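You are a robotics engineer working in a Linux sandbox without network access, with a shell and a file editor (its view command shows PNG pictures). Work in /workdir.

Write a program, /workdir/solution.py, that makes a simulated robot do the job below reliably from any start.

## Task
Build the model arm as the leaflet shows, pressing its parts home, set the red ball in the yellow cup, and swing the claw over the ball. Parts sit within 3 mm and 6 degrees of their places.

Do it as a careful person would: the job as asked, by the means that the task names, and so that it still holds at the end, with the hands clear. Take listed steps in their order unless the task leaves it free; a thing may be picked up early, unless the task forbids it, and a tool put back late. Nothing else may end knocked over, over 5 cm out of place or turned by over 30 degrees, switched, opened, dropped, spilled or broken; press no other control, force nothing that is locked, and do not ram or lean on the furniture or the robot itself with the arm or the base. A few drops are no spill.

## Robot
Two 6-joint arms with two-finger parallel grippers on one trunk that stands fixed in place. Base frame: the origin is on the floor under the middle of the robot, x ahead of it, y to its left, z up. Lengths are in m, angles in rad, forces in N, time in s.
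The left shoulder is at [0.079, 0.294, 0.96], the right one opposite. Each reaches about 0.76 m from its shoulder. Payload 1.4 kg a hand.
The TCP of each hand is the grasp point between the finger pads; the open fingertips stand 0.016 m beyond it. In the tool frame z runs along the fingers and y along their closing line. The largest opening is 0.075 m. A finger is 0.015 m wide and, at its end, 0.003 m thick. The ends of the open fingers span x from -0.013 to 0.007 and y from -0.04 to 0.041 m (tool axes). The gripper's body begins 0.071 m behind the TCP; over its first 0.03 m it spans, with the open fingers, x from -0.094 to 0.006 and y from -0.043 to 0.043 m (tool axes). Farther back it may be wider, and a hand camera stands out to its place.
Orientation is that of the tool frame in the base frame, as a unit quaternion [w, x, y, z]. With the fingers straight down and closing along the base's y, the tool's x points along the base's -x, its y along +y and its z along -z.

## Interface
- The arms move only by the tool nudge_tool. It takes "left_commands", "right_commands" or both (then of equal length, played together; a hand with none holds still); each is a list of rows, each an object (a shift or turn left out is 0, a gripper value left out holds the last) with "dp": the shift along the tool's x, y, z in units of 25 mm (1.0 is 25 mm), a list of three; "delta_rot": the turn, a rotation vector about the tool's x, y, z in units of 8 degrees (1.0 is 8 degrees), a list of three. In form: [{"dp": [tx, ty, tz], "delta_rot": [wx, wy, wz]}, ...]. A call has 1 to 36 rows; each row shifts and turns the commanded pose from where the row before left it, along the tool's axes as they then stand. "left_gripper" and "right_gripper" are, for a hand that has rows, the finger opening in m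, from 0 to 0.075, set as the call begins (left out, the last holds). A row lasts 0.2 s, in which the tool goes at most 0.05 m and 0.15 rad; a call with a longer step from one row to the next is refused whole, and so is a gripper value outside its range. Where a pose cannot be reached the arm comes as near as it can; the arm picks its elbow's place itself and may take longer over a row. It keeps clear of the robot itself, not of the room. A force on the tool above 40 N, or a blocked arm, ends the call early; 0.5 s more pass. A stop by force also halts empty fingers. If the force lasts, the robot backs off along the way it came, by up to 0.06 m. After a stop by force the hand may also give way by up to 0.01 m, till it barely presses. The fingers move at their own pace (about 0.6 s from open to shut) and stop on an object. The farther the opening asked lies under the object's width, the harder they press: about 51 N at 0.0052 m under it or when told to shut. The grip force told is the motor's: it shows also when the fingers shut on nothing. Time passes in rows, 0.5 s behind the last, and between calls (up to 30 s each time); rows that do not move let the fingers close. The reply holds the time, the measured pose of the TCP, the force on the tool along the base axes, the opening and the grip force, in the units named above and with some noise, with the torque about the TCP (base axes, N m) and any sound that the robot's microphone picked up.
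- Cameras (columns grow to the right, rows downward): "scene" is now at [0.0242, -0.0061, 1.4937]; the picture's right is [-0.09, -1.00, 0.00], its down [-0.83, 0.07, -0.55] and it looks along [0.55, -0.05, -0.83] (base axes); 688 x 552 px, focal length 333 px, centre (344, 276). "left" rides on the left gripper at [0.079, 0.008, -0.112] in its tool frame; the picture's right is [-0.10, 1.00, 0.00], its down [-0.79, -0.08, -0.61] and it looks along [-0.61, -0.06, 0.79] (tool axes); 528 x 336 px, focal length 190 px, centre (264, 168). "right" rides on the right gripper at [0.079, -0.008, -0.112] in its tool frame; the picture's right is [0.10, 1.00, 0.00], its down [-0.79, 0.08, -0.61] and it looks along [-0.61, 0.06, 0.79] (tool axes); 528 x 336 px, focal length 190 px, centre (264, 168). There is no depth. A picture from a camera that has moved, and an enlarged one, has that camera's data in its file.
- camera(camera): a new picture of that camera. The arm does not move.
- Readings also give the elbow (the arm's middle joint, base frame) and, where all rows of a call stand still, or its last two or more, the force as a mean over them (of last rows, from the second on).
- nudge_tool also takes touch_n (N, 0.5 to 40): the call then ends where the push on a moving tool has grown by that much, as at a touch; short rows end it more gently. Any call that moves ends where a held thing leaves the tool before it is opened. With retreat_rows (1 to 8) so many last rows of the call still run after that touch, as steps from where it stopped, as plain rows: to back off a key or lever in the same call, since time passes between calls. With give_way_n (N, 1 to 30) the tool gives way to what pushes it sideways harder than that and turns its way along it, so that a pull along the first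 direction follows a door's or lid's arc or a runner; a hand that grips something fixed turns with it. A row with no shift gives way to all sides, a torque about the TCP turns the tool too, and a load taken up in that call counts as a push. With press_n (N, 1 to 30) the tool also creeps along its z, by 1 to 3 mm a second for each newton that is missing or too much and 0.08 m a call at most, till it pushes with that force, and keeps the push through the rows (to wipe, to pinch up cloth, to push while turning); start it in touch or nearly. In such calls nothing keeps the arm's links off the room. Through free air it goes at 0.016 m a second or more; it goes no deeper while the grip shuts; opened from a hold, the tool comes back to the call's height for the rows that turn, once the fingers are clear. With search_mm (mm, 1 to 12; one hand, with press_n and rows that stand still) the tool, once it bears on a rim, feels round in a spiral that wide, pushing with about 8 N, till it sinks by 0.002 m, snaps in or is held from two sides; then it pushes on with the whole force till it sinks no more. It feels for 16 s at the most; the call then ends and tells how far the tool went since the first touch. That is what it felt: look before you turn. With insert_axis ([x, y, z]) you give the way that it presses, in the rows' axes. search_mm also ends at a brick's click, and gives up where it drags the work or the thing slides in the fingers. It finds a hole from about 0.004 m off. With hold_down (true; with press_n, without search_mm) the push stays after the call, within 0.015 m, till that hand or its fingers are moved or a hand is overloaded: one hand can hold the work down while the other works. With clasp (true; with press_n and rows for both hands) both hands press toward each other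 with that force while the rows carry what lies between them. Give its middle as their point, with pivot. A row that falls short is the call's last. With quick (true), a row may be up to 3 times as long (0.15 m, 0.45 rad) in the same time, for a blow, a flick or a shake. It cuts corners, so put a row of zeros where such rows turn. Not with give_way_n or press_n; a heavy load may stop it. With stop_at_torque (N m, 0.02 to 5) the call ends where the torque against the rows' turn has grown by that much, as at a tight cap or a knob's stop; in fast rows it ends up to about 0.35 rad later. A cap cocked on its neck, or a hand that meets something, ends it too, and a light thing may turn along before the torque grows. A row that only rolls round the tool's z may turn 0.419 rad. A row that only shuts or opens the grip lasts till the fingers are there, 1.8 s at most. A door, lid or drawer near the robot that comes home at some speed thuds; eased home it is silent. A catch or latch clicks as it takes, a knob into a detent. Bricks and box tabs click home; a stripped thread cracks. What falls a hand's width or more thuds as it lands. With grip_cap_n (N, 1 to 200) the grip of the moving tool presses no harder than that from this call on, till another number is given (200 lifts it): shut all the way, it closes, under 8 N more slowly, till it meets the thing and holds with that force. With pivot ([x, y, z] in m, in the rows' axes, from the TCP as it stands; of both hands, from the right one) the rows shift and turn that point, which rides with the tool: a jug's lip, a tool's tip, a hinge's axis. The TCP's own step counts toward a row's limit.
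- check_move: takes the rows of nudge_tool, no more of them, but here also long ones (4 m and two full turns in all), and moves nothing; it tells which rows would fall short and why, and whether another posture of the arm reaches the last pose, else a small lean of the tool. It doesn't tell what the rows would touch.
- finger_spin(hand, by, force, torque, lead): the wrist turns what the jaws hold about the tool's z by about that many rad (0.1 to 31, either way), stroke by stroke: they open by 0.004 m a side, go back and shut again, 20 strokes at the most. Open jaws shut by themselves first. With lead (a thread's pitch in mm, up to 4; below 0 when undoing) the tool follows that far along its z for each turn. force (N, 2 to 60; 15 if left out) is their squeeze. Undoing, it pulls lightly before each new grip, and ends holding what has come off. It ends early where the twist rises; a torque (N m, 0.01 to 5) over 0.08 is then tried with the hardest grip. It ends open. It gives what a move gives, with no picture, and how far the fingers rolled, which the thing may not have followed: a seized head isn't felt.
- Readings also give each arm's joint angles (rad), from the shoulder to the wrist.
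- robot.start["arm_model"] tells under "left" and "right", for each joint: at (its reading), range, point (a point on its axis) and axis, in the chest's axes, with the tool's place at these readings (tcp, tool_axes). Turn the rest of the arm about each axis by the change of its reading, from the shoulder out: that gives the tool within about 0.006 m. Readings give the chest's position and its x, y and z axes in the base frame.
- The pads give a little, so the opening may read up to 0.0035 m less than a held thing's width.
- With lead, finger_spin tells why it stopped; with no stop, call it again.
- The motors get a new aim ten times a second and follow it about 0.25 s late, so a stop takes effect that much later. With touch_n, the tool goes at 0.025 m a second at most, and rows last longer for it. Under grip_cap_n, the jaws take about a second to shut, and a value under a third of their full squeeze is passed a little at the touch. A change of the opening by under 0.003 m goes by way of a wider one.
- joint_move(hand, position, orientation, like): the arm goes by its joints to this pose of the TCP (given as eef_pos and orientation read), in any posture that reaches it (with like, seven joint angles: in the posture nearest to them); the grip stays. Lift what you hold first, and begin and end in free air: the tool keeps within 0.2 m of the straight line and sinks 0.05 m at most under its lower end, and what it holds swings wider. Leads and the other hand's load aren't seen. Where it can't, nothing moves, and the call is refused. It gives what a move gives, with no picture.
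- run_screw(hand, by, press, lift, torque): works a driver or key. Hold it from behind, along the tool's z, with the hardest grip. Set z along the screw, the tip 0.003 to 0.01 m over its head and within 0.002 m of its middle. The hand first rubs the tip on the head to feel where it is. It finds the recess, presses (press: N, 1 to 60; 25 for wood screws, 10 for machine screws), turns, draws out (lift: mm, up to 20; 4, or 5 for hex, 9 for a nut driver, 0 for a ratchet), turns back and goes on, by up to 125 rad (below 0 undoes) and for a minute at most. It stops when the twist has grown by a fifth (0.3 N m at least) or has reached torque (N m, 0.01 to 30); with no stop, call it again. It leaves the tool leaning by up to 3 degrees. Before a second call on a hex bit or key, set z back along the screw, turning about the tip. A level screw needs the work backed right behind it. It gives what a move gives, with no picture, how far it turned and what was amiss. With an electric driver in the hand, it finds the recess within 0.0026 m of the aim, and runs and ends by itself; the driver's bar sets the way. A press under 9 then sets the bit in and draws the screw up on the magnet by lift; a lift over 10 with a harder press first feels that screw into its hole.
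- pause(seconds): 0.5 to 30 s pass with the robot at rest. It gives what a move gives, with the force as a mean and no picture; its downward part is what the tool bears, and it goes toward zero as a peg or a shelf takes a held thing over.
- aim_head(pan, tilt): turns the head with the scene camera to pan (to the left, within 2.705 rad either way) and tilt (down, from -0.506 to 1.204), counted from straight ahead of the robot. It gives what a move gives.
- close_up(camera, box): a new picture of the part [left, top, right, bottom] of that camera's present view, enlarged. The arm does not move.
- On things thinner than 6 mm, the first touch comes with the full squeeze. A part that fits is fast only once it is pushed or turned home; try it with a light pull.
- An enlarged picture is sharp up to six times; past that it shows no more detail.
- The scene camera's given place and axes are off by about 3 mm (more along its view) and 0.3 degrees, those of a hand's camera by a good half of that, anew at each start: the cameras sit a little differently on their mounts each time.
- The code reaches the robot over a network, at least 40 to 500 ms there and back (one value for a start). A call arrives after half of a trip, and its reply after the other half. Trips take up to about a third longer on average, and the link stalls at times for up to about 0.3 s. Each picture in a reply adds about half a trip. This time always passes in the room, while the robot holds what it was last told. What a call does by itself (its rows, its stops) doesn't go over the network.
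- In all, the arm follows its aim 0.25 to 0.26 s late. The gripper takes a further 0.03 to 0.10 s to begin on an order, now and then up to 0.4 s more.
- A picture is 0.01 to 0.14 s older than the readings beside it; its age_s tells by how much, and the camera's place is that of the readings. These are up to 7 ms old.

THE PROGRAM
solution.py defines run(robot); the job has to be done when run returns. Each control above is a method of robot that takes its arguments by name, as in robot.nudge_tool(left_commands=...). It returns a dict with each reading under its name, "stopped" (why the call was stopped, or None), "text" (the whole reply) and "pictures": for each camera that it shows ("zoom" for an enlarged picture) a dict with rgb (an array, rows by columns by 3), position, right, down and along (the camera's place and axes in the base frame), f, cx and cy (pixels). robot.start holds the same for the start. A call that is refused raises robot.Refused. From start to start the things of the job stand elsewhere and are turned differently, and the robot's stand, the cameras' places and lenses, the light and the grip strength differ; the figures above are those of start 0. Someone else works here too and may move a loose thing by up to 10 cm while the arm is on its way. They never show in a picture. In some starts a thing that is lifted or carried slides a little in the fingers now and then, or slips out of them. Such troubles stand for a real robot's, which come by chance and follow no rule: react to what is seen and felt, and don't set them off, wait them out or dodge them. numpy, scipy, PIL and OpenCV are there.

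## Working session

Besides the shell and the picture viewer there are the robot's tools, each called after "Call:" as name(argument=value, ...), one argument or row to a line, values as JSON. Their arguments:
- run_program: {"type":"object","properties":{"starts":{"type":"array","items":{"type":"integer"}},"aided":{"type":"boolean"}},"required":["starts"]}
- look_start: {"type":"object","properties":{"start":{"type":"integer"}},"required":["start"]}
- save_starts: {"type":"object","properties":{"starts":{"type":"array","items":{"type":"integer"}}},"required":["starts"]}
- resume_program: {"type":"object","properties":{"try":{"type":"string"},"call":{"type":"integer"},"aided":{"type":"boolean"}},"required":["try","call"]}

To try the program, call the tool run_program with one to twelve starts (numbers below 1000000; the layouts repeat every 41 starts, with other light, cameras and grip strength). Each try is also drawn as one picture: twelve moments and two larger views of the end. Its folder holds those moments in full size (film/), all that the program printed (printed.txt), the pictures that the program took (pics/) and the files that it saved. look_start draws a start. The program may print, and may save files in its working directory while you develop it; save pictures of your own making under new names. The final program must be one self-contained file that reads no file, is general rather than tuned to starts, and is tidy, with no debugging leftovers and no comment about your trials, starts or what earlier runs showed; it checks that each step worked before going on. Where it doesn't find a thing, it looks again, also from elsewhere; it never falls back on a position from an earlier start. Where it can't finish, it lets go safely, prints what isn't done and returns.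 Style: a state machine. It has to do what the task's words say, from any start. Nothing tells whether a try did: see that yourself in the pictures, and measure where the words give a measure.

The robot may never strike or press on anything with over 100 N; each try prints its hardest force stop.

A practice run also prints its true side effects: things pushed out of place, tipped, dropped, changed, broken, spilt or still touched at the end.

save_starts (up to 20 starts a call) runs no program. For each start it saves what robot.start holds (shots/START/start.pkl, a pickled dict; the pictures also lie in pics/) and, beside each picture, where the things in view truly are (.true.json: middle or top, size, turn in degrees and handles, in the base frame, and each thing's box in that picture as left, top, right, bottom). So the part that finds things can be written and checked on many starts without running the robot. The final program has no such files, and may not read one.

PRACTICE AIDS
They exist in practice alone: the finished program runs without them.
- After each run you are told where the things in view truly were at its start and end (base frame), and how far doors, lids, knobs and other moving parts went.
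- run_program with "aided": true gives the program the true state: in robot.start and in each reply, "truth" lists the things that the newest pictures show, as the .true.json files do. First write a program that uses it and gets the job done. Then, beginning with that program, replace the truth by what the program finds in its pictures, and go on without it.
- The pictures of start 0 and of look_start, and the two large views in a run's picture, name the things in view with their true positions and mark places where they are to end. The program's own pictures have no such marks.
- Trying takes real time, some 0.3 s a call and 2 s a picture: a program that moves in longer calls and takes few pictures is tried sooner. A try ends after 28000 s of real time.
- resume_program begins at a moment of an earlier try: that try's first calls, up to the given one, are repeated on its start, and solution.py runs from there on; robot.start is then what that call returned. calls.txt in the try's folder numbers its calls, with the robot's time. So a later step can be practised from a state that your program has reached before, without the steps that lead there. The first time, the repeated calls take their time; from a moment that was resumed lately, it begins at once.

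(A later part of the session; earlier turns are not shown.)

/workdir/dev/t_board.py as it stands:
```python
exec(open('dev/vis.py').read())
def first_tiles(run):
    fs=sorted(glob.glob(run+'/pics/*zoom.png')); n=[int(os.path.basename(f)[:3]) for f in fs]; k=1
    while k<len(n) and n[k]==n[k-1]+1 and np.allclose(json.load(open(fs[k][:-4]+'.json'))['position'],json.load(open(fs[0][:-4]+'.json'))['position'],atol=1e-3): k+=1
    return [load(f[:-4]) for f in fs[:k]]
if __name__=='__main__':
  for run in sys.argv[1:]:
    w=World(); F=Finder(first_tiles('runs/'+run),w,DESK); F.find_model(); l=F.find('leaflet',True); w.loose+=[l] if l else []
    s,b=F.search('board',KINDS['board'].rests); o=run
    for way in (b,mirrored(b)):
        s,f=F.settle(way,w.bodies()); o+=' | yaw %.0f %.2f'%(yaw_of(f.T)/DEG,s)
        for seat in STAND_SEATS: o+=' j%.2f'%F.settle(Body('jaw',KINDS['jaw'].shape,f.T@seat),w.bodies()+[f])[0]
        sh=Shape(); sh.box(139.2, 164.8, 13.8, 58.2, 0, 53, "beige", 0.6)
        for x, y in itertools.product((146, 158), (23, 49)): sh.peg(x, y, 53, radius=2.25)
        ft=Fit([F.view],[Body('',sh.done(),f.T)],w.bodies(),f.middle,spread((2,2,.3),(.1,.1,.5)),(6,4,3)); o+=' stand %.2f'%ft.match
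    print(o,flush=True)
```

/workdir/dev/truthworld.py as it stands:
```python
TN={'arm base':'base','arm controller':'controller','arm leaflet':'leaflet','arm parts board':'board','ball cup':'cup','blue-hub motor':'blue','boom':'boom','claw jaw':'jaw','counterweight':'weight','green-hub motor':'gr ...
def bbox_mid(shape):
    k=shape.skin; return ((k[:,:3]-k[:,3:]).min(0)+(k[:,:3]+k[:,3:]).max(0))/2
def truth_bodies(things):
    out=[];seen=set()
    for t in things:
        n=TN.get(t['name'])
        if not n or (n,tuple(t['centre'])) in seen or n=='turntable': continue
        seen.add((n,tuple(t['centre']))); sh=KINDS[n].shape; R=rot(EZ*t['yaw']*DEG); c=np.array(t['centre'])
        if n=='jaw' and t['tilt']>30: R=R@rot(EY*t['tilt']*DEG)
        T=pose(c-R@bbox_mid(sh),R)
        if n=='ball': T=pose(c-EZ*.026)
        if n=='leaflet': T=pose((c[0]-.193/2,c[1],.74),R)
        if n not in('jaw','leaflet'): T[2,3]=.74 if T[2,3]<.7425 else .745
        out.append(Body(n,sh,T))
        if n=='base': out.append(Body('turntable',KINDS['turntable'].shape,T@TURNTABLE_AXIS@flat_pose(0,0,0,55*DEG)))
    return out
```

```bash
cd /workdir; cat src/d_vision.py
```

```text
# ---------------------------------------------------------------------------------------------
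# Vision: matching the edges of shapes with the edges in a picture
# ---------------------------------------------------------------------------------------------

class View:
    """A picture with its camera; T is the camera's pose."""

    def __init__(self, picture):
        self.rgb = np.asarray(picture["rgb"], np.uint8)
        axes = np.array([picture["right"], picture["down"], picture["along"]], float).T
        left, _, right = np.linalg.svd(axes)
        self.T = pose(picture["position"], left @ right)
        self.f = picture["f"]
        self.centre = np.array([picture["cx"], picture["cy"]]) - 0.5
        self.size = np.array(self.rgb.shape[1::-1])

    @property
    def eye(self):
        return self.T[:3, 3]

    def project(self, points):
        local = (points - self.eye) @ self.T[:3, :3]
        return self.centre + self.f * local[..., :2] / np.maximum(local[..., 2:], 1e-3)

    def rays(self, pixels):
        flat = (pixels - self.centre) / self.f
        return unit(np.concatenate([flat, np.ones_like(flat[..., :1])], -1)) @ self.T[:3, :3].T

    def on_plane(self, pixels, height):
        rays = self.rays(np.asarray(pixels, float))
        return self.eye + rays * (height - self.eye[2]) / np.minimum(rays[..., 2:], -1e-3)

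    def inside(self, pixels, margin=0):
        return ((pixels >= margin) & (pixels <= self.size - 1 - margin)).all(-1)

    def sample(self, pixels):
        """Colours at a two-dimensional array of pixels."""
        return cv2.remap(self.rgb, pixels.astype(np.float32), None, cv2.INTER_LINEAR,
                         borderMode=cv2.BORDER_REPLICATE).astype(np.float32)

    def cast(self, bodies, pixels):
        """Distance, colour and index of the body that each pixel should show."""
        rays = self.rays(pixels)
        depth, owner = np.full(len(rays), np.inf), np.full(len(rays), -1)
        colour = np.tile(np.array(DESK_COLOUR, float), (len(rays), 1))
        for index, body in enumerate(bodies):
            towards = body.middle - self.eye
            near = np.flatnonzero(towards @ towards - (rays @ towards) ** 2 < body.shape.radius ** 2)
            if len(near):
                reach, which = body.shape.cast(apply(inverse(body.T), self.eye), rays[near] @ body.T[:3, :3])
                hit = reach < depth[near]
                depth[near[hit]], owner[near[hit]] = reach[hit], index
                colour[near[hit]] = np.array([s["colour"] for s in body.shape.solids])[which[hit]]
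        return depth, colour, owner


class Outline:
    """The visible edge samples of some bodies, with the change of colour expected across each."""

    def __init__(self, view, bodies, others=(), most=900, clip=True):
        parts = []
        for index, body in enumerate(bodies):
            table, points, out, rim = body.shape.contour(apply(inverse(body.T), view.eye))
            parts.append(np.c_[apply(body.T, points), out @ body.T[:3, :3].T, rim, table[:, 12:],
                               np.full(len(rim), index), np.arange(len(rim))])
        rows = np.concatenate(parts)
        ahead = (rows[:, :3] - view.eye) @ view.T[:3, 2] > 0.03
        rows = rows[ahead & (view.inside(view.project(rows[:, :3]), 3) | (not clip))]
        if len(rows) > 2 * most:
            rows = rows[np.random.default_rng(0).permutation(len(rows))[:2 * most]]
        points, out, rim, mark = rows[:, :3], rows[:, 3:6], rows[:, 6] > 0, rows[:, 8] == MARK
        pixels = view.project(points)
        normals = unit(view.project(points + 1e-4 * out) - pixels)
        reach = np.linalg.norm(points - view.eye, axis=1)
        aside = np.clip(0.9 * MM * view.f / reach, 1.5, 4)[:, None] * normals
        depth, colour, owner = view.cast(list(bodies) + list(others), np.r_[pixels - aside, pixels + aside])
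        depth, colour, owner = depth.reshape(2, -1), colour.reshape(2, -1, 3), owner.reshape(2, -1)
        slack = np.choose(rows[:, 8].astype(int), [3.5 * MM + 2 * rows[:, 7], 9 * MM + rows[:, 7], 6 * MM])
        seen = (depth[1] > reach - slack) & (rim | (depth[0] > reach - slack)) & (owner[0] == rows[:, 13])
        seen &= mark | (colour[0] == rows[:, 10:13]).all(1)
        seen &= ~mark | ((owner[1] == rows[:, 13]) & (colour[0] == colour[1]).all(1)
                         & (np.abs(depth.mean(0) - reach) < 0.7 * MM))
        change = np.log(colour[1] + 20) - np.log(rows[:, 10:13] + 20)
        size = np.linalg.norm(change, axis=1)
        flush = (size == 0) & (np.abs(depth[1] - reach) < slack)
        seen &= ~(flush & (rim | (rows[:, 7] > 2 * MM)))
        self.points, self.out, self.pixels, self.normals = points[seen], out[seen], pixels[seen], normals[seen]
        self.body, self.row = rows[seen, 13].astype(int), rows[seen, 14].astype(int)
        shiny = (rows[:, 10:13] == COLOURS["steel"]).all(1) | (colour[1] == COLOURS["steel"]).all(1)
        self.signed = ((size > 0.62) & ~shiny)[seen]
        self.change = unit(change[seen])
        self.weight = np.where(mark, 1.0, np.where(flush, 0.3, np.where(size > 0.62, 0.7, 0.4)))[seen]

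    def __len__(self):
        return len(self.points)

    def candidates(self, view, reach):
        """Offsets and strengths of the best three edges on a short line across each sample."""
        steps = np.arange(-reach - 2, reach + 3)
        line = self.pixels[:, None] + steps[None, :, None] * self.normals[:, None]
        along = self.normals[:, None, ::-1] * (1, -1)
        profile = (view.sample(line - along) + view.sample(line) + view.sample(line + along)) / 3
        slope = profile[:, 2:] - profile[:, :-2]
        slope[:, 1:-1] = 0.25 * slope[:, :-2] + 0.5 * slope[:, 1:-1] + 0.25 * slope[:, 2:]
        score = np.where(self.signed[:, None], np.einsum("ijk,ik->ij", slope, self.change),
                         np.linalg.norm(slope, axis=2))
        before, here, after = score[:, :-2], score[:, 1:-1], score[:, 2:]
        contrast = here / (profile[:, 2:-2].mean(2) + 30)
        strength = np.where((here >= before) & (here > after), np.clip((contrast - 0.04) / 0.16, 0, 1), 0)
        offset = steps[2:-2] + np.clip((after - before) / (4 * here - 2 * before - 2 * after + 1e-6), -1, 1)
        best = np.argsort(-strength * np.abs(contrast), axis=1)[:, :3]
        return np.take_along_axis(offset, best, 1), np.take_along_axis(strength, best, 1)

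    def jacobian(self, view, centre):
        """Pixels that each sample moves along its normal for a twist about centre."""
        local = (self.points - view.eye) @ view.T[:3, :3]
        pull = np.c_[self.normals, -(self.normals * local[:, :2]).sum(1) / local[:, 2]]
        pull = (pull * view.f / local[:, 2:]) @ view.T[:3, :3].T
        return np.c_[pull, np.cross(self.points - centre, pull)]


def spread(shift, turn, axes=np.eye(3)):
    """Information matrix of a pose known to shift (mm) and turn (degrees) along the given axes."""
    sigma = np.r_[np.broadcast_to(shift, 3) * MM, np.broadcast_to(turn, 3) * DEG]
    both = np.kron(np.eye(2), axes)
    return both @ np.diag(sigma ** -2.0) @ both.T


class Fit:
    """The motion that lays bodies onto their pictures, and how well they then match."""

    EDGE_NOISE = 2.0

    def __init__(self, views, bodies, others, centre, prior, reaches=(8, 4, 3), start=np.zeros(6)):
        self.step, self.centre = np.array(start, float), centre
        self.match, self.count, self.information = 0.0, 0, prior
        self.matches = np.zeros(len(bodies))
        for reach in reaches:
            moved = [body.at(self.motion @ body.T) for body in bodies]
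            lines = []
            for view in views:
                outline = Outline(view, moved, others)
                if len(outline):
                    lines.append((outline.jacobian(view, centre + self.step[:3]), outline.weight,
                                  outline.body, *outline.candidates(view, reach)))
            if not lines:
                self.match = 0.0
                return
            self.solve(prior, reach, *map(np.concatenate, zip(*lines)))

    def solve(self, prior, reach, jacobian, weight, body, offsets, strengths):
        change = np.zeros(6)
        for width in np.geomspace(max(reach / 2, 0.8), max(reach / 5, 0.8), 6):
            errors = offsets - (jacobian @ change)[:, None]
            belief = strengths * np.exp(-0.5 * (errors / width) ** 2)
            belief *= (weight / (belief.sum(1) + 0.2) / self.EDGE_NOISE ** 2)[:, None]
            self.information = prior + (jacobian.T * belief.sum(1)) @ jacobian
            change = change + np.linalg.solve(
                self.information, jacobian.T @ (belief * errors).sum(1) - prior @ (self.step + change))
        self.step = np.r_[self.step[:3] + change[:3], rotvec(rot(change[3:]) @ rot(self.step[3:]))]
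        found = weight * (strengths * (np.abs(offsets - (jacobian @ change)[:, None]) < 1.3)).max(1)
        self.match, self.count = found.sum() / weight.sum(), len(weight)
        self.counts = np.bincount(body, weight, len(self.matches))
        self.matches = np.bincount(body, found, len(self.matches)) / (self.counts + 1e-9)

    @property
    def motion(self):
        return twist(self.step, self.centre)


class EdgeMaps:
    """A reduced picture as maps of edge strength, one for each direction and sign."""

    BORDER = 70

    def __init__(self, view, shrink):
        self.shrink = shrink
        small = cv2.GaussianBlur(view.rgb, (0, 0), 0.5 * shrink)[::shrink, ::shrink].astype(np.float32)
        level = cv2.blur(small.mean(2), (3, 3))[..., None] + 30
        across, down = (cv2.Sobel(small, cv2.CV_32F, *order) / (4 * level) for order in ((1, 0), (0, 1)))
        aa, ad, dd = (np.einsum("ijk,ijk->ij", *pair) for pair in ((across, across), (across, down), (down, down)))
        strength = np.clip((np.sqrt(aa + dd) - 0.04) / 0.2, 0, 1)
        across, down = across.sum(2), down.sum(2)
        self.edges = np.zeros((24, *aa.shape), np.uint8)
        for index in range(8):
            cos, sin = float(np.cos(index * np.pi / 8)), float(np.sin(index * np.pi / 8))
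            share = ((cos * cos * aa + 2 * cos * sin * ad + sin * sin * dd) / (aa + dd + 1e-9)) ** 2
            response, brighter = 40 * strength * share * share, across * cos + down * sin > 0
            self.edges[index::8] = response * brighter, response * ~brighter, response
        self.pooled = {}

    def mute(self, outline):
        """Take out the edges that an outline accounts for."""
        directions = np.rint(np.arctan2(outline.normals[:, 1], outline.normals[:, 0]) * 8 / np.pi).astype(int)
        masks = np.ones((8, *self.edges.shape[1:]), np.uint8)
        for pixel, normal, direction in zip(outline.pixels / self.shrink, outline.normals, directions):
            ends = np.rint([pixel + way * normal[::-1] * (2, -2) for way in (1, -1)]).astype(int).tolist()
            for index in range(direction - 1, direction + 2):
                cv2.line(masks[index % 8], *ends, 0, 2)
        self.edges *= np.tile(masks, (3, 1, 1))
        self.pooled = {}

    def windows(self, pool, radius):
        """The maps in cells of pool steps, less what clutter gives by chance, as square windows."""
        if pool not in self.pooled:
            maps = np.array([cv2.blur(cv2.dilate(edges, np.ones((pool + 1,) * 2)), (pool + 1,) * 2,
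                                      anchor=(pool // 2,) * 2)[::pool, ::pool] for edges in self.edges], np.int8)
            clutter = cv2.blur(maps[16:].mean(0), (5, 5))
            maps[:16] -= (0.6 * clutter).astype(np.int8)
            maps[16:] -= clutter.astype(np.int8)
            self.pooled[pool] = np.pad(maps, ((0, 0), (self.BORDER,) * 2, (self.BORDER,) * 2))
        return np.lib.stride_tricks.sliding_window_view(self.pooled[pool], (2 * radius + 1,) * 2, (1, 2))

    def scores(self, windows, pool, pixels, normals, polarity):
        """Mean edge strength under the samples, for each shift within a window."""
        angle = np.rint(np.arctan2(normals[:, 1], normals[:, 0]) * 8 / np.pi).astype(int)
        channel = np.where(polarity == 0, 16 + angle % 8, (angle + 8 * (polarity < 0)) % 16)
        cells = np.rint(pixels / (self.shrink * pool)).astype(int) + self.BORDER - windows.shape[-1] // 2
        ok = ((cells >= 0) & (cells < windows.shape[2:0:-1])).all(1)
        return windows[channel[ok], cells[ok, 1], cells[ok, 0]].sum(0, dtype=np.int16) / np.float32(40 * len(pixels))


def polarity_of(outline):
    brighter = outline.change.sum(1)
    return np.where(outline.signed & (np.abs(brighter) > 1), np.sign(brighter), 0)


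def search_turn(view, bodies, others, angle):
    """The turn about the eye, of up to angle, under which the bodies best meet the picture."""
    outline = Outline(view, bodies, others, most=400)
    if len(outline) < 10:
        return np.zeros(3)
    shrink = max(2, int(angle * view.f / 16))
    radius = int(angle * view.f / shrink) + 1
    maps = EdgeMaps(view, shrink)
    windows = maps.windows(1, radius)
    sight = unit(unit(outline.points - view.eye).mean(0))
    cells = np.arange(-radius, radius + 1) / radius
    bias = 1 - 0.1 * (cells[:, None] ** 2 + cells ** 2)
    best = (-1.0, None, None)
    for roll in np.linspace(-angle, angle, 2 * int(angle / (2 * DEG)) + 1):
        pixels = view.project(apply(twist(np.r_[0, 0, 0, sight * roll], view.eye), outline.points))
        scores = maps.scores(windows, 1, pixels, outline.normals, polarity_of(outline)) * bias
        row, column = np.unravel_index(scores.argmax(), scores.shape)
        if scores.max() > best[0]:
            best = (scores.max(), roll, np.array([column - radius, row - radius]) * shrink)
    moved = view.rays(view.project(view.eye + sight) + best[2])
    return np.cross(sight, moved) + sight * best[1]




def log_colour(rgb):
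    return np.log(np.asarray(rgb) + 20.0)


def colours(view, body, others, count=24):
    """Expected and seen colours over the part of a body that shows, and the share of it that does."""
    corners = view.project(skin(body))
    margin = body.shape.skin[:, 3].max() * view.f / norm(body.middle - view.eye) + 1
    pixels = np.stack(np.meshgrid(*np.linspace(corners.min(0) - margin, corners.max(0) + margin, count).T), -1)
    pixels = pixels.reshape(-1, 2)
    depth, expected, owner = view.cast([body], pixels)
    shows = (owner == 0) & view.inside(pixels)
    whole = max(shows.sum(), 1)
    if shows.any():
        shows[shows] = view.cast(others, pixels[shows])[0] > depth[shows] - 1 * MM
    seen = view.sample(pixels[:, None])[:, 0]
    return log_colour(expected[shows]), log_colour(seen[shows]), shows.sum() / whole


def likeness(view, body, others, gain):
    """How well the colours in a picture are those of a body, from 0 to 1."""
    expected, seen, share = colours(view, body, others)
    if share < 0.35:
        return 0.0
    error = seen - expected - gain
    light, shine = error.mean(1), 0.65 if body.name == "weight" else 0.4
    agree = np.exp(-0.5 * (light / shine) ** 2 - 0.5 * ((error - light[:, None]) ** 2).sum(1) / 0.25 ** 2)
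    _, group, counts = np.unique(expected.sum(1), return_inverse=True, return_counts=True)
    return np.average(agree, weights=counts[group] ** -0.5) * min(share / 0.75, 1)


def novelty(view, body, others):
    """Less than 1 if much of a body's outline is borrowed from the edges of other things."""
    near = [other for other in others if norm(other.middle - body.middle) < other.shape.radius + 0.1]
    own, theirs = Outline(view, [body], others, most=100), near and Outline(view, near, most=4000)
    if not len(own) or not len(theirs):
        return 1.0
    pixel = MM * view.f / norm(body.middle - view.eye)
    apart = theirs.pixels - own.pixels[:, None]
    borrowed = ((np.abs((apart * own.normals[:, None]).sum(2)) < 1.5 * pixel) & (np.abs(apart).max(2) < 4 * pixel)
                & (np.abs(own.normals @ theirs.normals.T) > 0.95)).any(1)
    return 1 - 1.2 * max(borrowed.mean() - 0.25, 0)


def hub_evidence(view, body, others):
    """How strongly the hub of a motor shows in its own colour, where the body has it."""
    expected, seen, _ = colours(view, body, others, 90)
    expected, seen = (c - c.mean(1, keepdims=True) for c in (expected, seen))
    hub = np.linalg.norm(expected, axis=1) > 0.2
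    if hub.sum() < 3 or hub.all():
        return 0.0
    tint = seen[hub] - np.median(seen[~hub], axis=0)
    along = (tint * unit(expected[hub])).sum(1)
    return np.clip(2.2 * along - 1.6 * np.linalg.norm(tint, axis=1), 0, 0.3).sum() / np.sqrt(hub.sum())
```

```bash
cd /workdir; sed -n 1,400p src/c_parts.py | sed -n '/^class Grasp/,$p'
```

```text
class Grasp:
    """A pose of the tool in a part's frame. One that is already taken needs less margin than a planned one.

    The part is free to be pressed onto its pegs if the grasp fits; it may swivel by play (degrees) as the pads meet it.
    """

    def __init__(self, T, width, cost, fits, taken=False, play=1.0):
        self.T, self.width, self.cost, self.fits, self.taken, self.play = T, width, cost, fits, taken, play

    def pinched(self, shape, slip=0.0):
        """From where to where along the closing line the pads meet a shape, if the tool is off by slip."""
        x, y, z = apply(inverse(self.T), shape.skin[:, :3]).T
        depth, back, front, _ = np.array(FINGER_SECTIONS[::-1]).T * MM
        radius = shape.skin[:, 3]
        met = ((z - radius < depth[-1]) & (np.abs(y) - radius < self.width / 2 + 12 * MM)
               & (x + slip + radius > np.interp(z, depth, back)) & (x + slip - radius < np.interp(z, depth, front)))
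        return np.array([(y - radius)[met].min(initial=0), (y + radius)[met].max(initial=0)])

    def is_sure(self, shape):
        """Tells if the pads meet the shape where they are meant to, and nothing else before."""
        return all(np.abs(self.pinched(shape, slip)).max() < self.width / 2 + 2 * MM for slip in (-2 * MM, 2 * MM))


TILTS = (0, 10, -10, 20, -20, 30, -30, 38, -38, 44, -44, 50, -50, 60, -60)


def grasps(centre, across, width, depth, cost=0.0, down=-EZ, most=50, fits=True, lowest=1.2):
    """Grasps about one closing line, with the fingertips depth (mm) beyond its centre but not under lowest."""
    found = []
    for side, tilt in itertools.product((1, -1), (tilt for tilt in TILTS if abs(tilt) <= most)):
        y = side * unit(np.array(across, float))
        z = rot(y * tilt * DEG) @ down
        x = np.cross(y, z)
        tip = np.array(centre) + z * depth
        tip[2] = max(tip[2], lowest + max(4.5 * x[2], -7 * x[2])) if down[2] == -1 else tip[2]
        place = (tip - 16 * z + x) * MM
        found.append(Grasp(pose(place, np.array([x, y, z]).T), width * MM, cost + (tilt / 35) ** 2, fits))
    return found


def one_sided(found):
    """A round part has no need of the same grasps from its other side."""
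    return found[:len(found) // 2]


def from_below(centre, across, width, depth):
    """Grasps for a part that has fallen on its back."""
    return grasps(centre, across, width, depth, 1.5, EZ, 40, False)


def motor_grasps():
    return (grasps((-4, 0, 17), EY, 27, 12) + grasps((0, 0, 14), EX, 60, 9, 1.0)
            + grasps((-20, 0, 17), EY, 27, 9, 1.0, fits=False) + grasps((15, 0, 18), EY, 30, 9, 1.0)
            + from_below((-8, 0, 8), EY, 28, 7))


def jaw_grasps(shape):
    """By the block or the back of the hook from outside, and across either for a jaw that lies on its side."""
    found = grasps((0, -1, 9.5), EX, 24, 6, most=60, lowest=3)
    for side in (1, -1):
        found += grasps((0, -1, 8), EZ, 16, -3, 1.0, side * EX, 44, False)
    for i in (1, 2, 3):
        outside, inside = (np.c_[[0, 0], edge[i:i + 2]] for edge in (JAW_OUTSIDE, JAW_INSIDE))
        middle = (outside.mean(0) + inside.mean(0)) / 2
        outward = np.cross(EX, unit(outside[1] - outside[0] + inside[1] - inside[0]))
        found += grasps(middle, EX, 12, 6, 2.5, -outward, 50, i == 1) if i < 3 else []
        for side in (1, -1):
            swivels = [grasps(middle, rot(EX * swivel * DEG) @ outward, 12, 6.5 - i, (0.0, 0.3, 1.2)[i - 1],
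                              side * EX, 50, False) for swivel in range(-15, 16, 3)]
            for alike in zip(*swivels):
                grasp = min(alike, key=lambda grasp: np.ptp(grasp.pinched(shape)))
                span = grasp.pinched(shape)
                grasp.T, grasp.width, grasp.play = grasp.T @ pose(EY * span.mean()), np.ptp(span), 5.0
                found += [grasp] if grasp.width < 15 * MM else []
    return found


class Kind:
    """A sort of part: its shape, its grasps, the turns that leave it the same, and the ways it can rest.

    It may be laid down in the first of these ways, as many as steady says.
    """

    def __init__(self, shape, holds=(), turns=1, ups=(EZ,), steady=1):
        self.shape, self.holds, self.steady = shape, [grasp for grasp in holds if grasp.is_sure(shape)], steady
        self.rests = [shape.resting(up) for up in ups]
        self.turns = [flat_pose(0, 0, 0, 2 * np.pi * i / turns) for i in range(turns)]
        self.outlines, self.pairs = {}, {}


FALLEN_MOTOR = [EZ, EY, -EY, (0.25, 0, 1), (-0.25, 0, 1), (0, 0.25, 1), (0, -0.25, 1), -EZ]
LYING_JAW = [(-1, -0.2, 0.01), (1, -0.2, 0.01), (0, -0.84, -0.55), (0, 0.86, 0.51)]
LEANING_JAW = [(side, y, z) for side in (-1, 1) for y, z in ((0.15, 0), (0, 0.4), (0, -0.4), (0.7, 0.3), (-0.6, -0.2))]
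KINDS = {
    "base": Kind(base()), "turntable": Kind(turntable()), "leaflet": Kind(leaflet()), "board": Kind(board()),
    "ball": Kind(sphere(26, 26, "red"), one_sided(grasps((0, 0, 26), EY, 52, 11)), 18),
    "cup": Kind(cup(), one_sided(grasps((0, 0, 11), EY, 40, 8)) + one_sided(from_below((0, 0, 9), EY, 40, 6)),
                18, [EZ, -EZ, EX]),
    "controller": Kind(controller(), grasps((0, 0, 18), EX, 48, 13) + grasps((0, 21, 18), EX, 48, 11, 0.8)
                       + grasps((0, -21, 18), EX, 48, 11, 0.8) + from_below((0, 12, 10), EX, 48, 8),
                       1, [EZ, -EZ, EX, -EX]),
    "boom": Kind(boom(), grasps((0, 0, 9), EY, 20, 6, lowest=3.5) + grasps((45, 0, 9), EY, 20, 6, fits=False)
                 + grasps((95, 0, 9), EY, 20, 6, 0.7, fits=False) + grasps((-32, 0, 9), EY, 20, 6, 1.2, fits=False),
                 1, [EZ, (0.06, 1, 0), (0.06, -1, 0)]),
    "strut": Kind(strut(), grasps((5, 0, 35), EY, 20, 12) + grasps((25, 0, 71), EX, 32, 5, 1.5, fits=False)
                  + grasps((25, 0, 70), EY, 22, 10, 0.5, fits=False), 1, [EZ, EY, -EY]),
    "orange": Kind(motor("orange"), motor_grasps(), 1, FALLEN_MOTOR[:-1]),
    "blue": Kind(motor("blue"), motor_grasps(), 1, FALLEN_MOTOR),
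    "green": Kind(motor("green"), motor_grasps(), 1, FALLEN_MOTOR),
    "weight": Kind(weight(), one_sided(grasps((0, 0, 6), EY, 30, 4.5))
                   + one_sided(grasps((0, 0, 8), EY, 30, 3, 2.0)), 18, [EZ, EX]),
    "jaw": Kind(jaw(), jaw_grasps(jaw()), 1, LYING_JAW + LEANING_JAW, 2),
}
BOOM_PUSHES = [grasp for x in (100, 82) for lean in np.array([0, 18, -18, 32, -32, 44, -44]) * DEG
               for grasp in grasps((x, 0, 8), rot(EX * lean) @ EY, 20 * np.cos(lean) + 16 * abs(np.sin(lean)),
                                   5 + 10 * abs(lean), (lean / 0.6) ** 2, rot(EX * lean) @ -EZ, 44)]
STAND = with_stand(Shape())
STAND_SEATS = [flat_pose(152 * MM, 49 * MM, 53 * MM), flat_pose(152 * MM, 23 * MM, 53 * MM, np.pi)]


class Step:
    """A part's place in the model: the thing that carries it and its pose there (mm, degrees).

    It goes down its pegs by travel, pressed with force at most. Some parts snap home, the others just sit.
    """

    def __init__(self, name, kind, parent, x, y, z, yaw=0, travel=10, force=14.0, snaps=True):
        self.name, self.kind, self.parent, self.force, self.snaps = name, kind, parent, force, snaps
        self.seat, self.travel = flat_pose(x * MM, y * MM, z * MM, yaw * DEG), travel * MM


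TURNTABLE_AXIS = flat_pose(-45 * MM, 0, 27.8 * MM)
STEPS = [
    Step("cup", "cup", "base", 115.3, 0, 16, travel=9),
    Step("blue motor", "blue", "base", 28, -50, 16),
    Step("controller", "controller", "base", -119, 0, 16),
    Step("orange motor", "orange", "turntable", 0, 0, 0),
    Step("strut", "strut", "orange motor", 0, 0, 32),
    Step("boom", "boom", "strut", 25, 0, 75),
    Step("lower counterweight", "weight", "boom", -50, 0, 16.3, travel=27.7, force=4.0, snaps=False),
    Step("upper counterweight", "weight", "boom", -50, 0, 27.4, travel=16.6, force=4.0, snaps=False),
    Step("green motor", "green", "boom", 20.3, 0, 16),
    Step("left jaw", "jaw", "boom", 135.3, 13, 16, force=6.0, snaps=False),
    Step("right jaw", "jaw", "boom", 135.3, -13, 16, 180, force=6.0, snaps=False),
    Step("ball", "ball", "cup", 0, 0, 15.2, travel=5, force=2.0, snaps=False),
]
```

```bash
cd /workdir; cat start0/pics/000_left.json; echo; cat /tmp/s1.txt; cat dev/t_survey.py; cat dev/t_plan.py; cat dev/t_fake.py
```

```text
{"position": [0.2689, 0.1972, 1.0737], "right": [0.1116, 0.9938, -0.0006], "down": [0.7785, -0.087, 0.6216], "along": [0.6177, -0.0699, -0.7834], "f": 190.5, "cx": 264.0, "cy": 168.0, "age_s": 0.112}
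022_start0 27s missing [] BAD [] tt 55.1 3 []
020_start1 43s missing [] BAD [] tt 55.1 3 ['gree 0.51']
022_start2 57s missing ['blue'] BAD ['blue'] tt 54.9 3 ['blue 0.26', 'blue+ 0.34', 'blue+ 0.37']
016_start3 25s missing [] BAD [] tt 54.9 4 []
022_start4 21s missing [] BAD [] tt 55.0 4 []
020_start5 22s missing [] BAD [] tt 55.1 4 []
022_start6 59s missing ['jaw'] BAD ['jaw'] tt 55.0 3 ['jaw 0.28', 'jaw+ 0.28', 'jaw+ 0.49']
022_start7 22s missing [] BAD [] tt 55.0 3 []
020_start8 20s missing [] BAD [] tt 55.1 3 []
020_start9 20s missing [] BAD [] tt 54.9 3 []
020_start10 53s missing [] BAD [] tt 54.9 2 ['jaw 0.50', 'jaw+ 0.27']
022_start11 23s missing [] BAD [] tt 55.1 4 []
022_start12 22s missing [] BAD [] tt 54.9 3 []
022_start13 20s missing [] BAD [] tt 55.0 3 ['jaw 0.59']
022_start14 21s missing [] BAD [] tt 55.0 4 []
022_start15 22s missing [] BAD [] tt 55.0 4 []
exec(open('dev/t_board.py').read().split("if __name__")[0]); exec(open('dev/truthworld.py').read())
_s=Finder.search; LOG=[]
def s2(self,n,r,*a,**k):
    x=_s(self,n,r,*a,**k); LOG.append('%s%s %.2f'%(n[:4],'+' if len(r)>1 else '',x[0])); return x
Finder.search=s2
def tiles_of(run): 
    try: return first_tiles(run) or 1/0
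    except Exception: return [load(f[:-4]) for f in sorted(glob.glob(run+'/pics/*zoom.png'))[:8]]
for a in sys.argv[1:]:
    a=a if '_' in a else '009_start'+a; s=int(a.split('start')[1])%41
    LOG.clear(); r='runs/'+a; t0=time.time(); w=World(); F=Finder(tiles_of(r),w,DESK)
    if os.path.exists(r+'/truth.pkl'): tb=truth_bodies(truth(r))
    elif os.path.exists('shots/%d'%s): tb=truth_bodies([t for f in glob.glob('shots/%d/pics/*.true.json'%s) for t in (lambda d:d if isinstance(d,list) else d['things'])(json.load(open(f)))])
    else: tb=[]
    F.survey(); m=w.missing(); t1=time.time()
    bad=[]
    for t in tb:
        c=[b for b in w.bodies() if b.name==t.name and norm((b.middle-t.middle)[:2])<.022]
        if not c: bad.append(t.name)
        elif t.name not in('jaw','cup','weight','ball','turntable') and abs(gap(t.T,c[0].T)[5])>.1: bad.append(t.name+' yaw')
    print(a,'%.0fs'%(t1-t0),'missing',m,'BAD',bad,'tt %.1f'%np.degrees(gap(w.model['base'].T,w.model['turntable'].T)[5]),len(w.clutter),[l for l in LOG if float(l.split()[1])<.6],flush=True)
    pickle.dump((w.floor,[(b.name,b.T) for b in w.loose],{n:b.T for n,b in w.model.items()},[(b.shape.solids[0]['corners']) for b in w.clutter],w.bare),open('dev/world%d.pkl'%s,'wb'))
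    im=draw(F.view,w.loose+list(w.model.values()),s=1)
    for b in w.clutter: c=b.shape.solids[0]['corners']; cv2.polylines(im,[F.view.project(c[:len(c)//2]).astype(np.int32)],True,(0,255,255),3)
    cv2.imwrite('/tmp/s%d.png'%s,im)
exec(open('dev/vis.py').read())
class R: pass
def desc(h):
    T=h.T; return '%s(%.0f,%.0f,%.0f)t%.0f/g%.0f%s c%.1f'%(h.arm.hand[0].upper(),*(h.part[:2,3]*1000),(h.part[2,3]-w.floor)*1000,np.degrees(np.arccos(-T[2,2])),h.gape*1000,'L' if norm(gap(h.T,h.part@h.grasp.T)[3:])>.02 else '',h.cost)
LIM=float(os.environ.get('LIM',7))
for s in map(int,sys.argv[1:]):
    r=R(); r.start=pickle.load(open('shots/%d/start.pkl'%s,'rb')); w=world(s); arms=[Arm(r,h) for h in('left','right')]
    print('== start',s); T0=time.time()
    while w.to_do():
        st=w.to_do()[0]; t0=time.time(); out=st.name[:8]; c=0; part=None
        for it in range(10):
            if not [b for b in w.loose+w.carried if b.name==st.kind]: out+=' missing'; c=99; break
            part,route=next_route(w,arms,{}); c=max(c,route.cost)
            if route.state is None: out+=' NONE'; break
            h=route.holds[-1]; out+=' %s%s %s'%(route.state.name[:4],'' if not part or part.name==st.kind else ':'+part.name,' '.join(map(desc,route.holds)))
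            if route.state==State.SWING: w.model=w.imagined(swing=route.angle).model; out+=' to %.0f'%(route.angle/DEG); continue
            for a in arms: a.load=None
            if route.state==State.MOUNT: break
            if route.state==State.STAGE: part.T=h.part; w.loose.append(part); w.carried=[]
            else: h.arm.grip=inverse(h.grasp.T); h.arm.grasp=h.grasp; h.arm.load=part; w.carried=[part]; w.loose=[b for b in w.loose if b is not part]
        if c>LIM: print('%.1f'%c,out,'%.0fs'%(time.time()-t0),flush=True)
        for a in arms: a.load=None
        w.carried=[]; w.loose=[b for b in w.loose if b is not part]; w.model[st.name]=Body(st.kind,KINDS[st.kind].shape,w.seat(st))
    import resource; print("total %.0fs"%(time.time()-T0),resource.getrusage(0).ru_maxrss//1024,"MB")
exec(open('dev/vis.py').read())
class Fake:
    class Refused(Exception): pass
    def __init__(s,n): s.start=pickle.load(open('shots/%d/start.pkl'%n,'rb')); s.r=dict(s.start); s.T={h:rd(s.start,h) for h in('left','right')}; s.rows=0
    def reply(s):
        for h,T in s.T.items():
            x,y,z,w=Rotation.from_matrix(T[:3,:3]).as_quat(); s.r[h+'_eef_pos']=T[:3,3]; s.r[h+'_orientation']=[w,x,y,z]
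        s.r['stopped']=None; s.r['text']=''; return dict(s.r)
    def nudge_tool(s,**k):
        for h in s.T:
            for row in k.get(h+'_commands',[]): s.T[h]=s.T[h]@pose(np.array(row['dp'])*.025,rot(np.array(row['delta_rot'])*8*DEG)); s.rows+=1
            if h+'_gripper' in k: s.r[h+'_width']=max(k[h+'_gripper'],.02)
        return s.reply()
    def joint_move(s,hand,position,orientation): s.T[hand]=rd({'_eef_pos':position,'_orientation':orientation},''); return s.reply()
r=Fake(9); j=Job(r); w=world(9); j.world=w
for h in j.hands: h.world=w; h.jump(PARKED); h.parked=True; h.band*=0; h.FRICTION=h.band
w.model=w.imagined(STEPS[:5]).model; boom=[b for b in w.loose if b.name=='boom'][0]; w.loose=[b for b in w.loose if b.name in('board','leaflet')]
st=STEPS[5]; R=Router(w,j.hands,boom,st,{}); m=R.mounts(R.clasps)
for (a,g),route in sorted(m.items(),key=lambda p:p[1].cost)[:4]:
    hold,=route.holds; a.load=boom; a.grasp=g; a.grip=inverse(g.T); a.opening=.02; r.r[a.hand+'_width']=.02; t=time.time()
    a.hover(hold.T,.022,w.model['strut']); print(a.hand,np.degrees(np.arccos(-hold.T[2,2])),gap(hold.T,a.T)*1000,time.time()-t)
    a.go(raised(hold.T,.016)); print(a.find_pegs(st,w.seat(st)),a.height_over(w.seat(st))); a.wiggle(a.T,a.T[:3,3],3,.002); a.grip_higher(.03); print(a.press_home(st,w.seat(st)),a.is_fast()); a.load=None; a.go(raised(a.T,.05)); a.park()
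```

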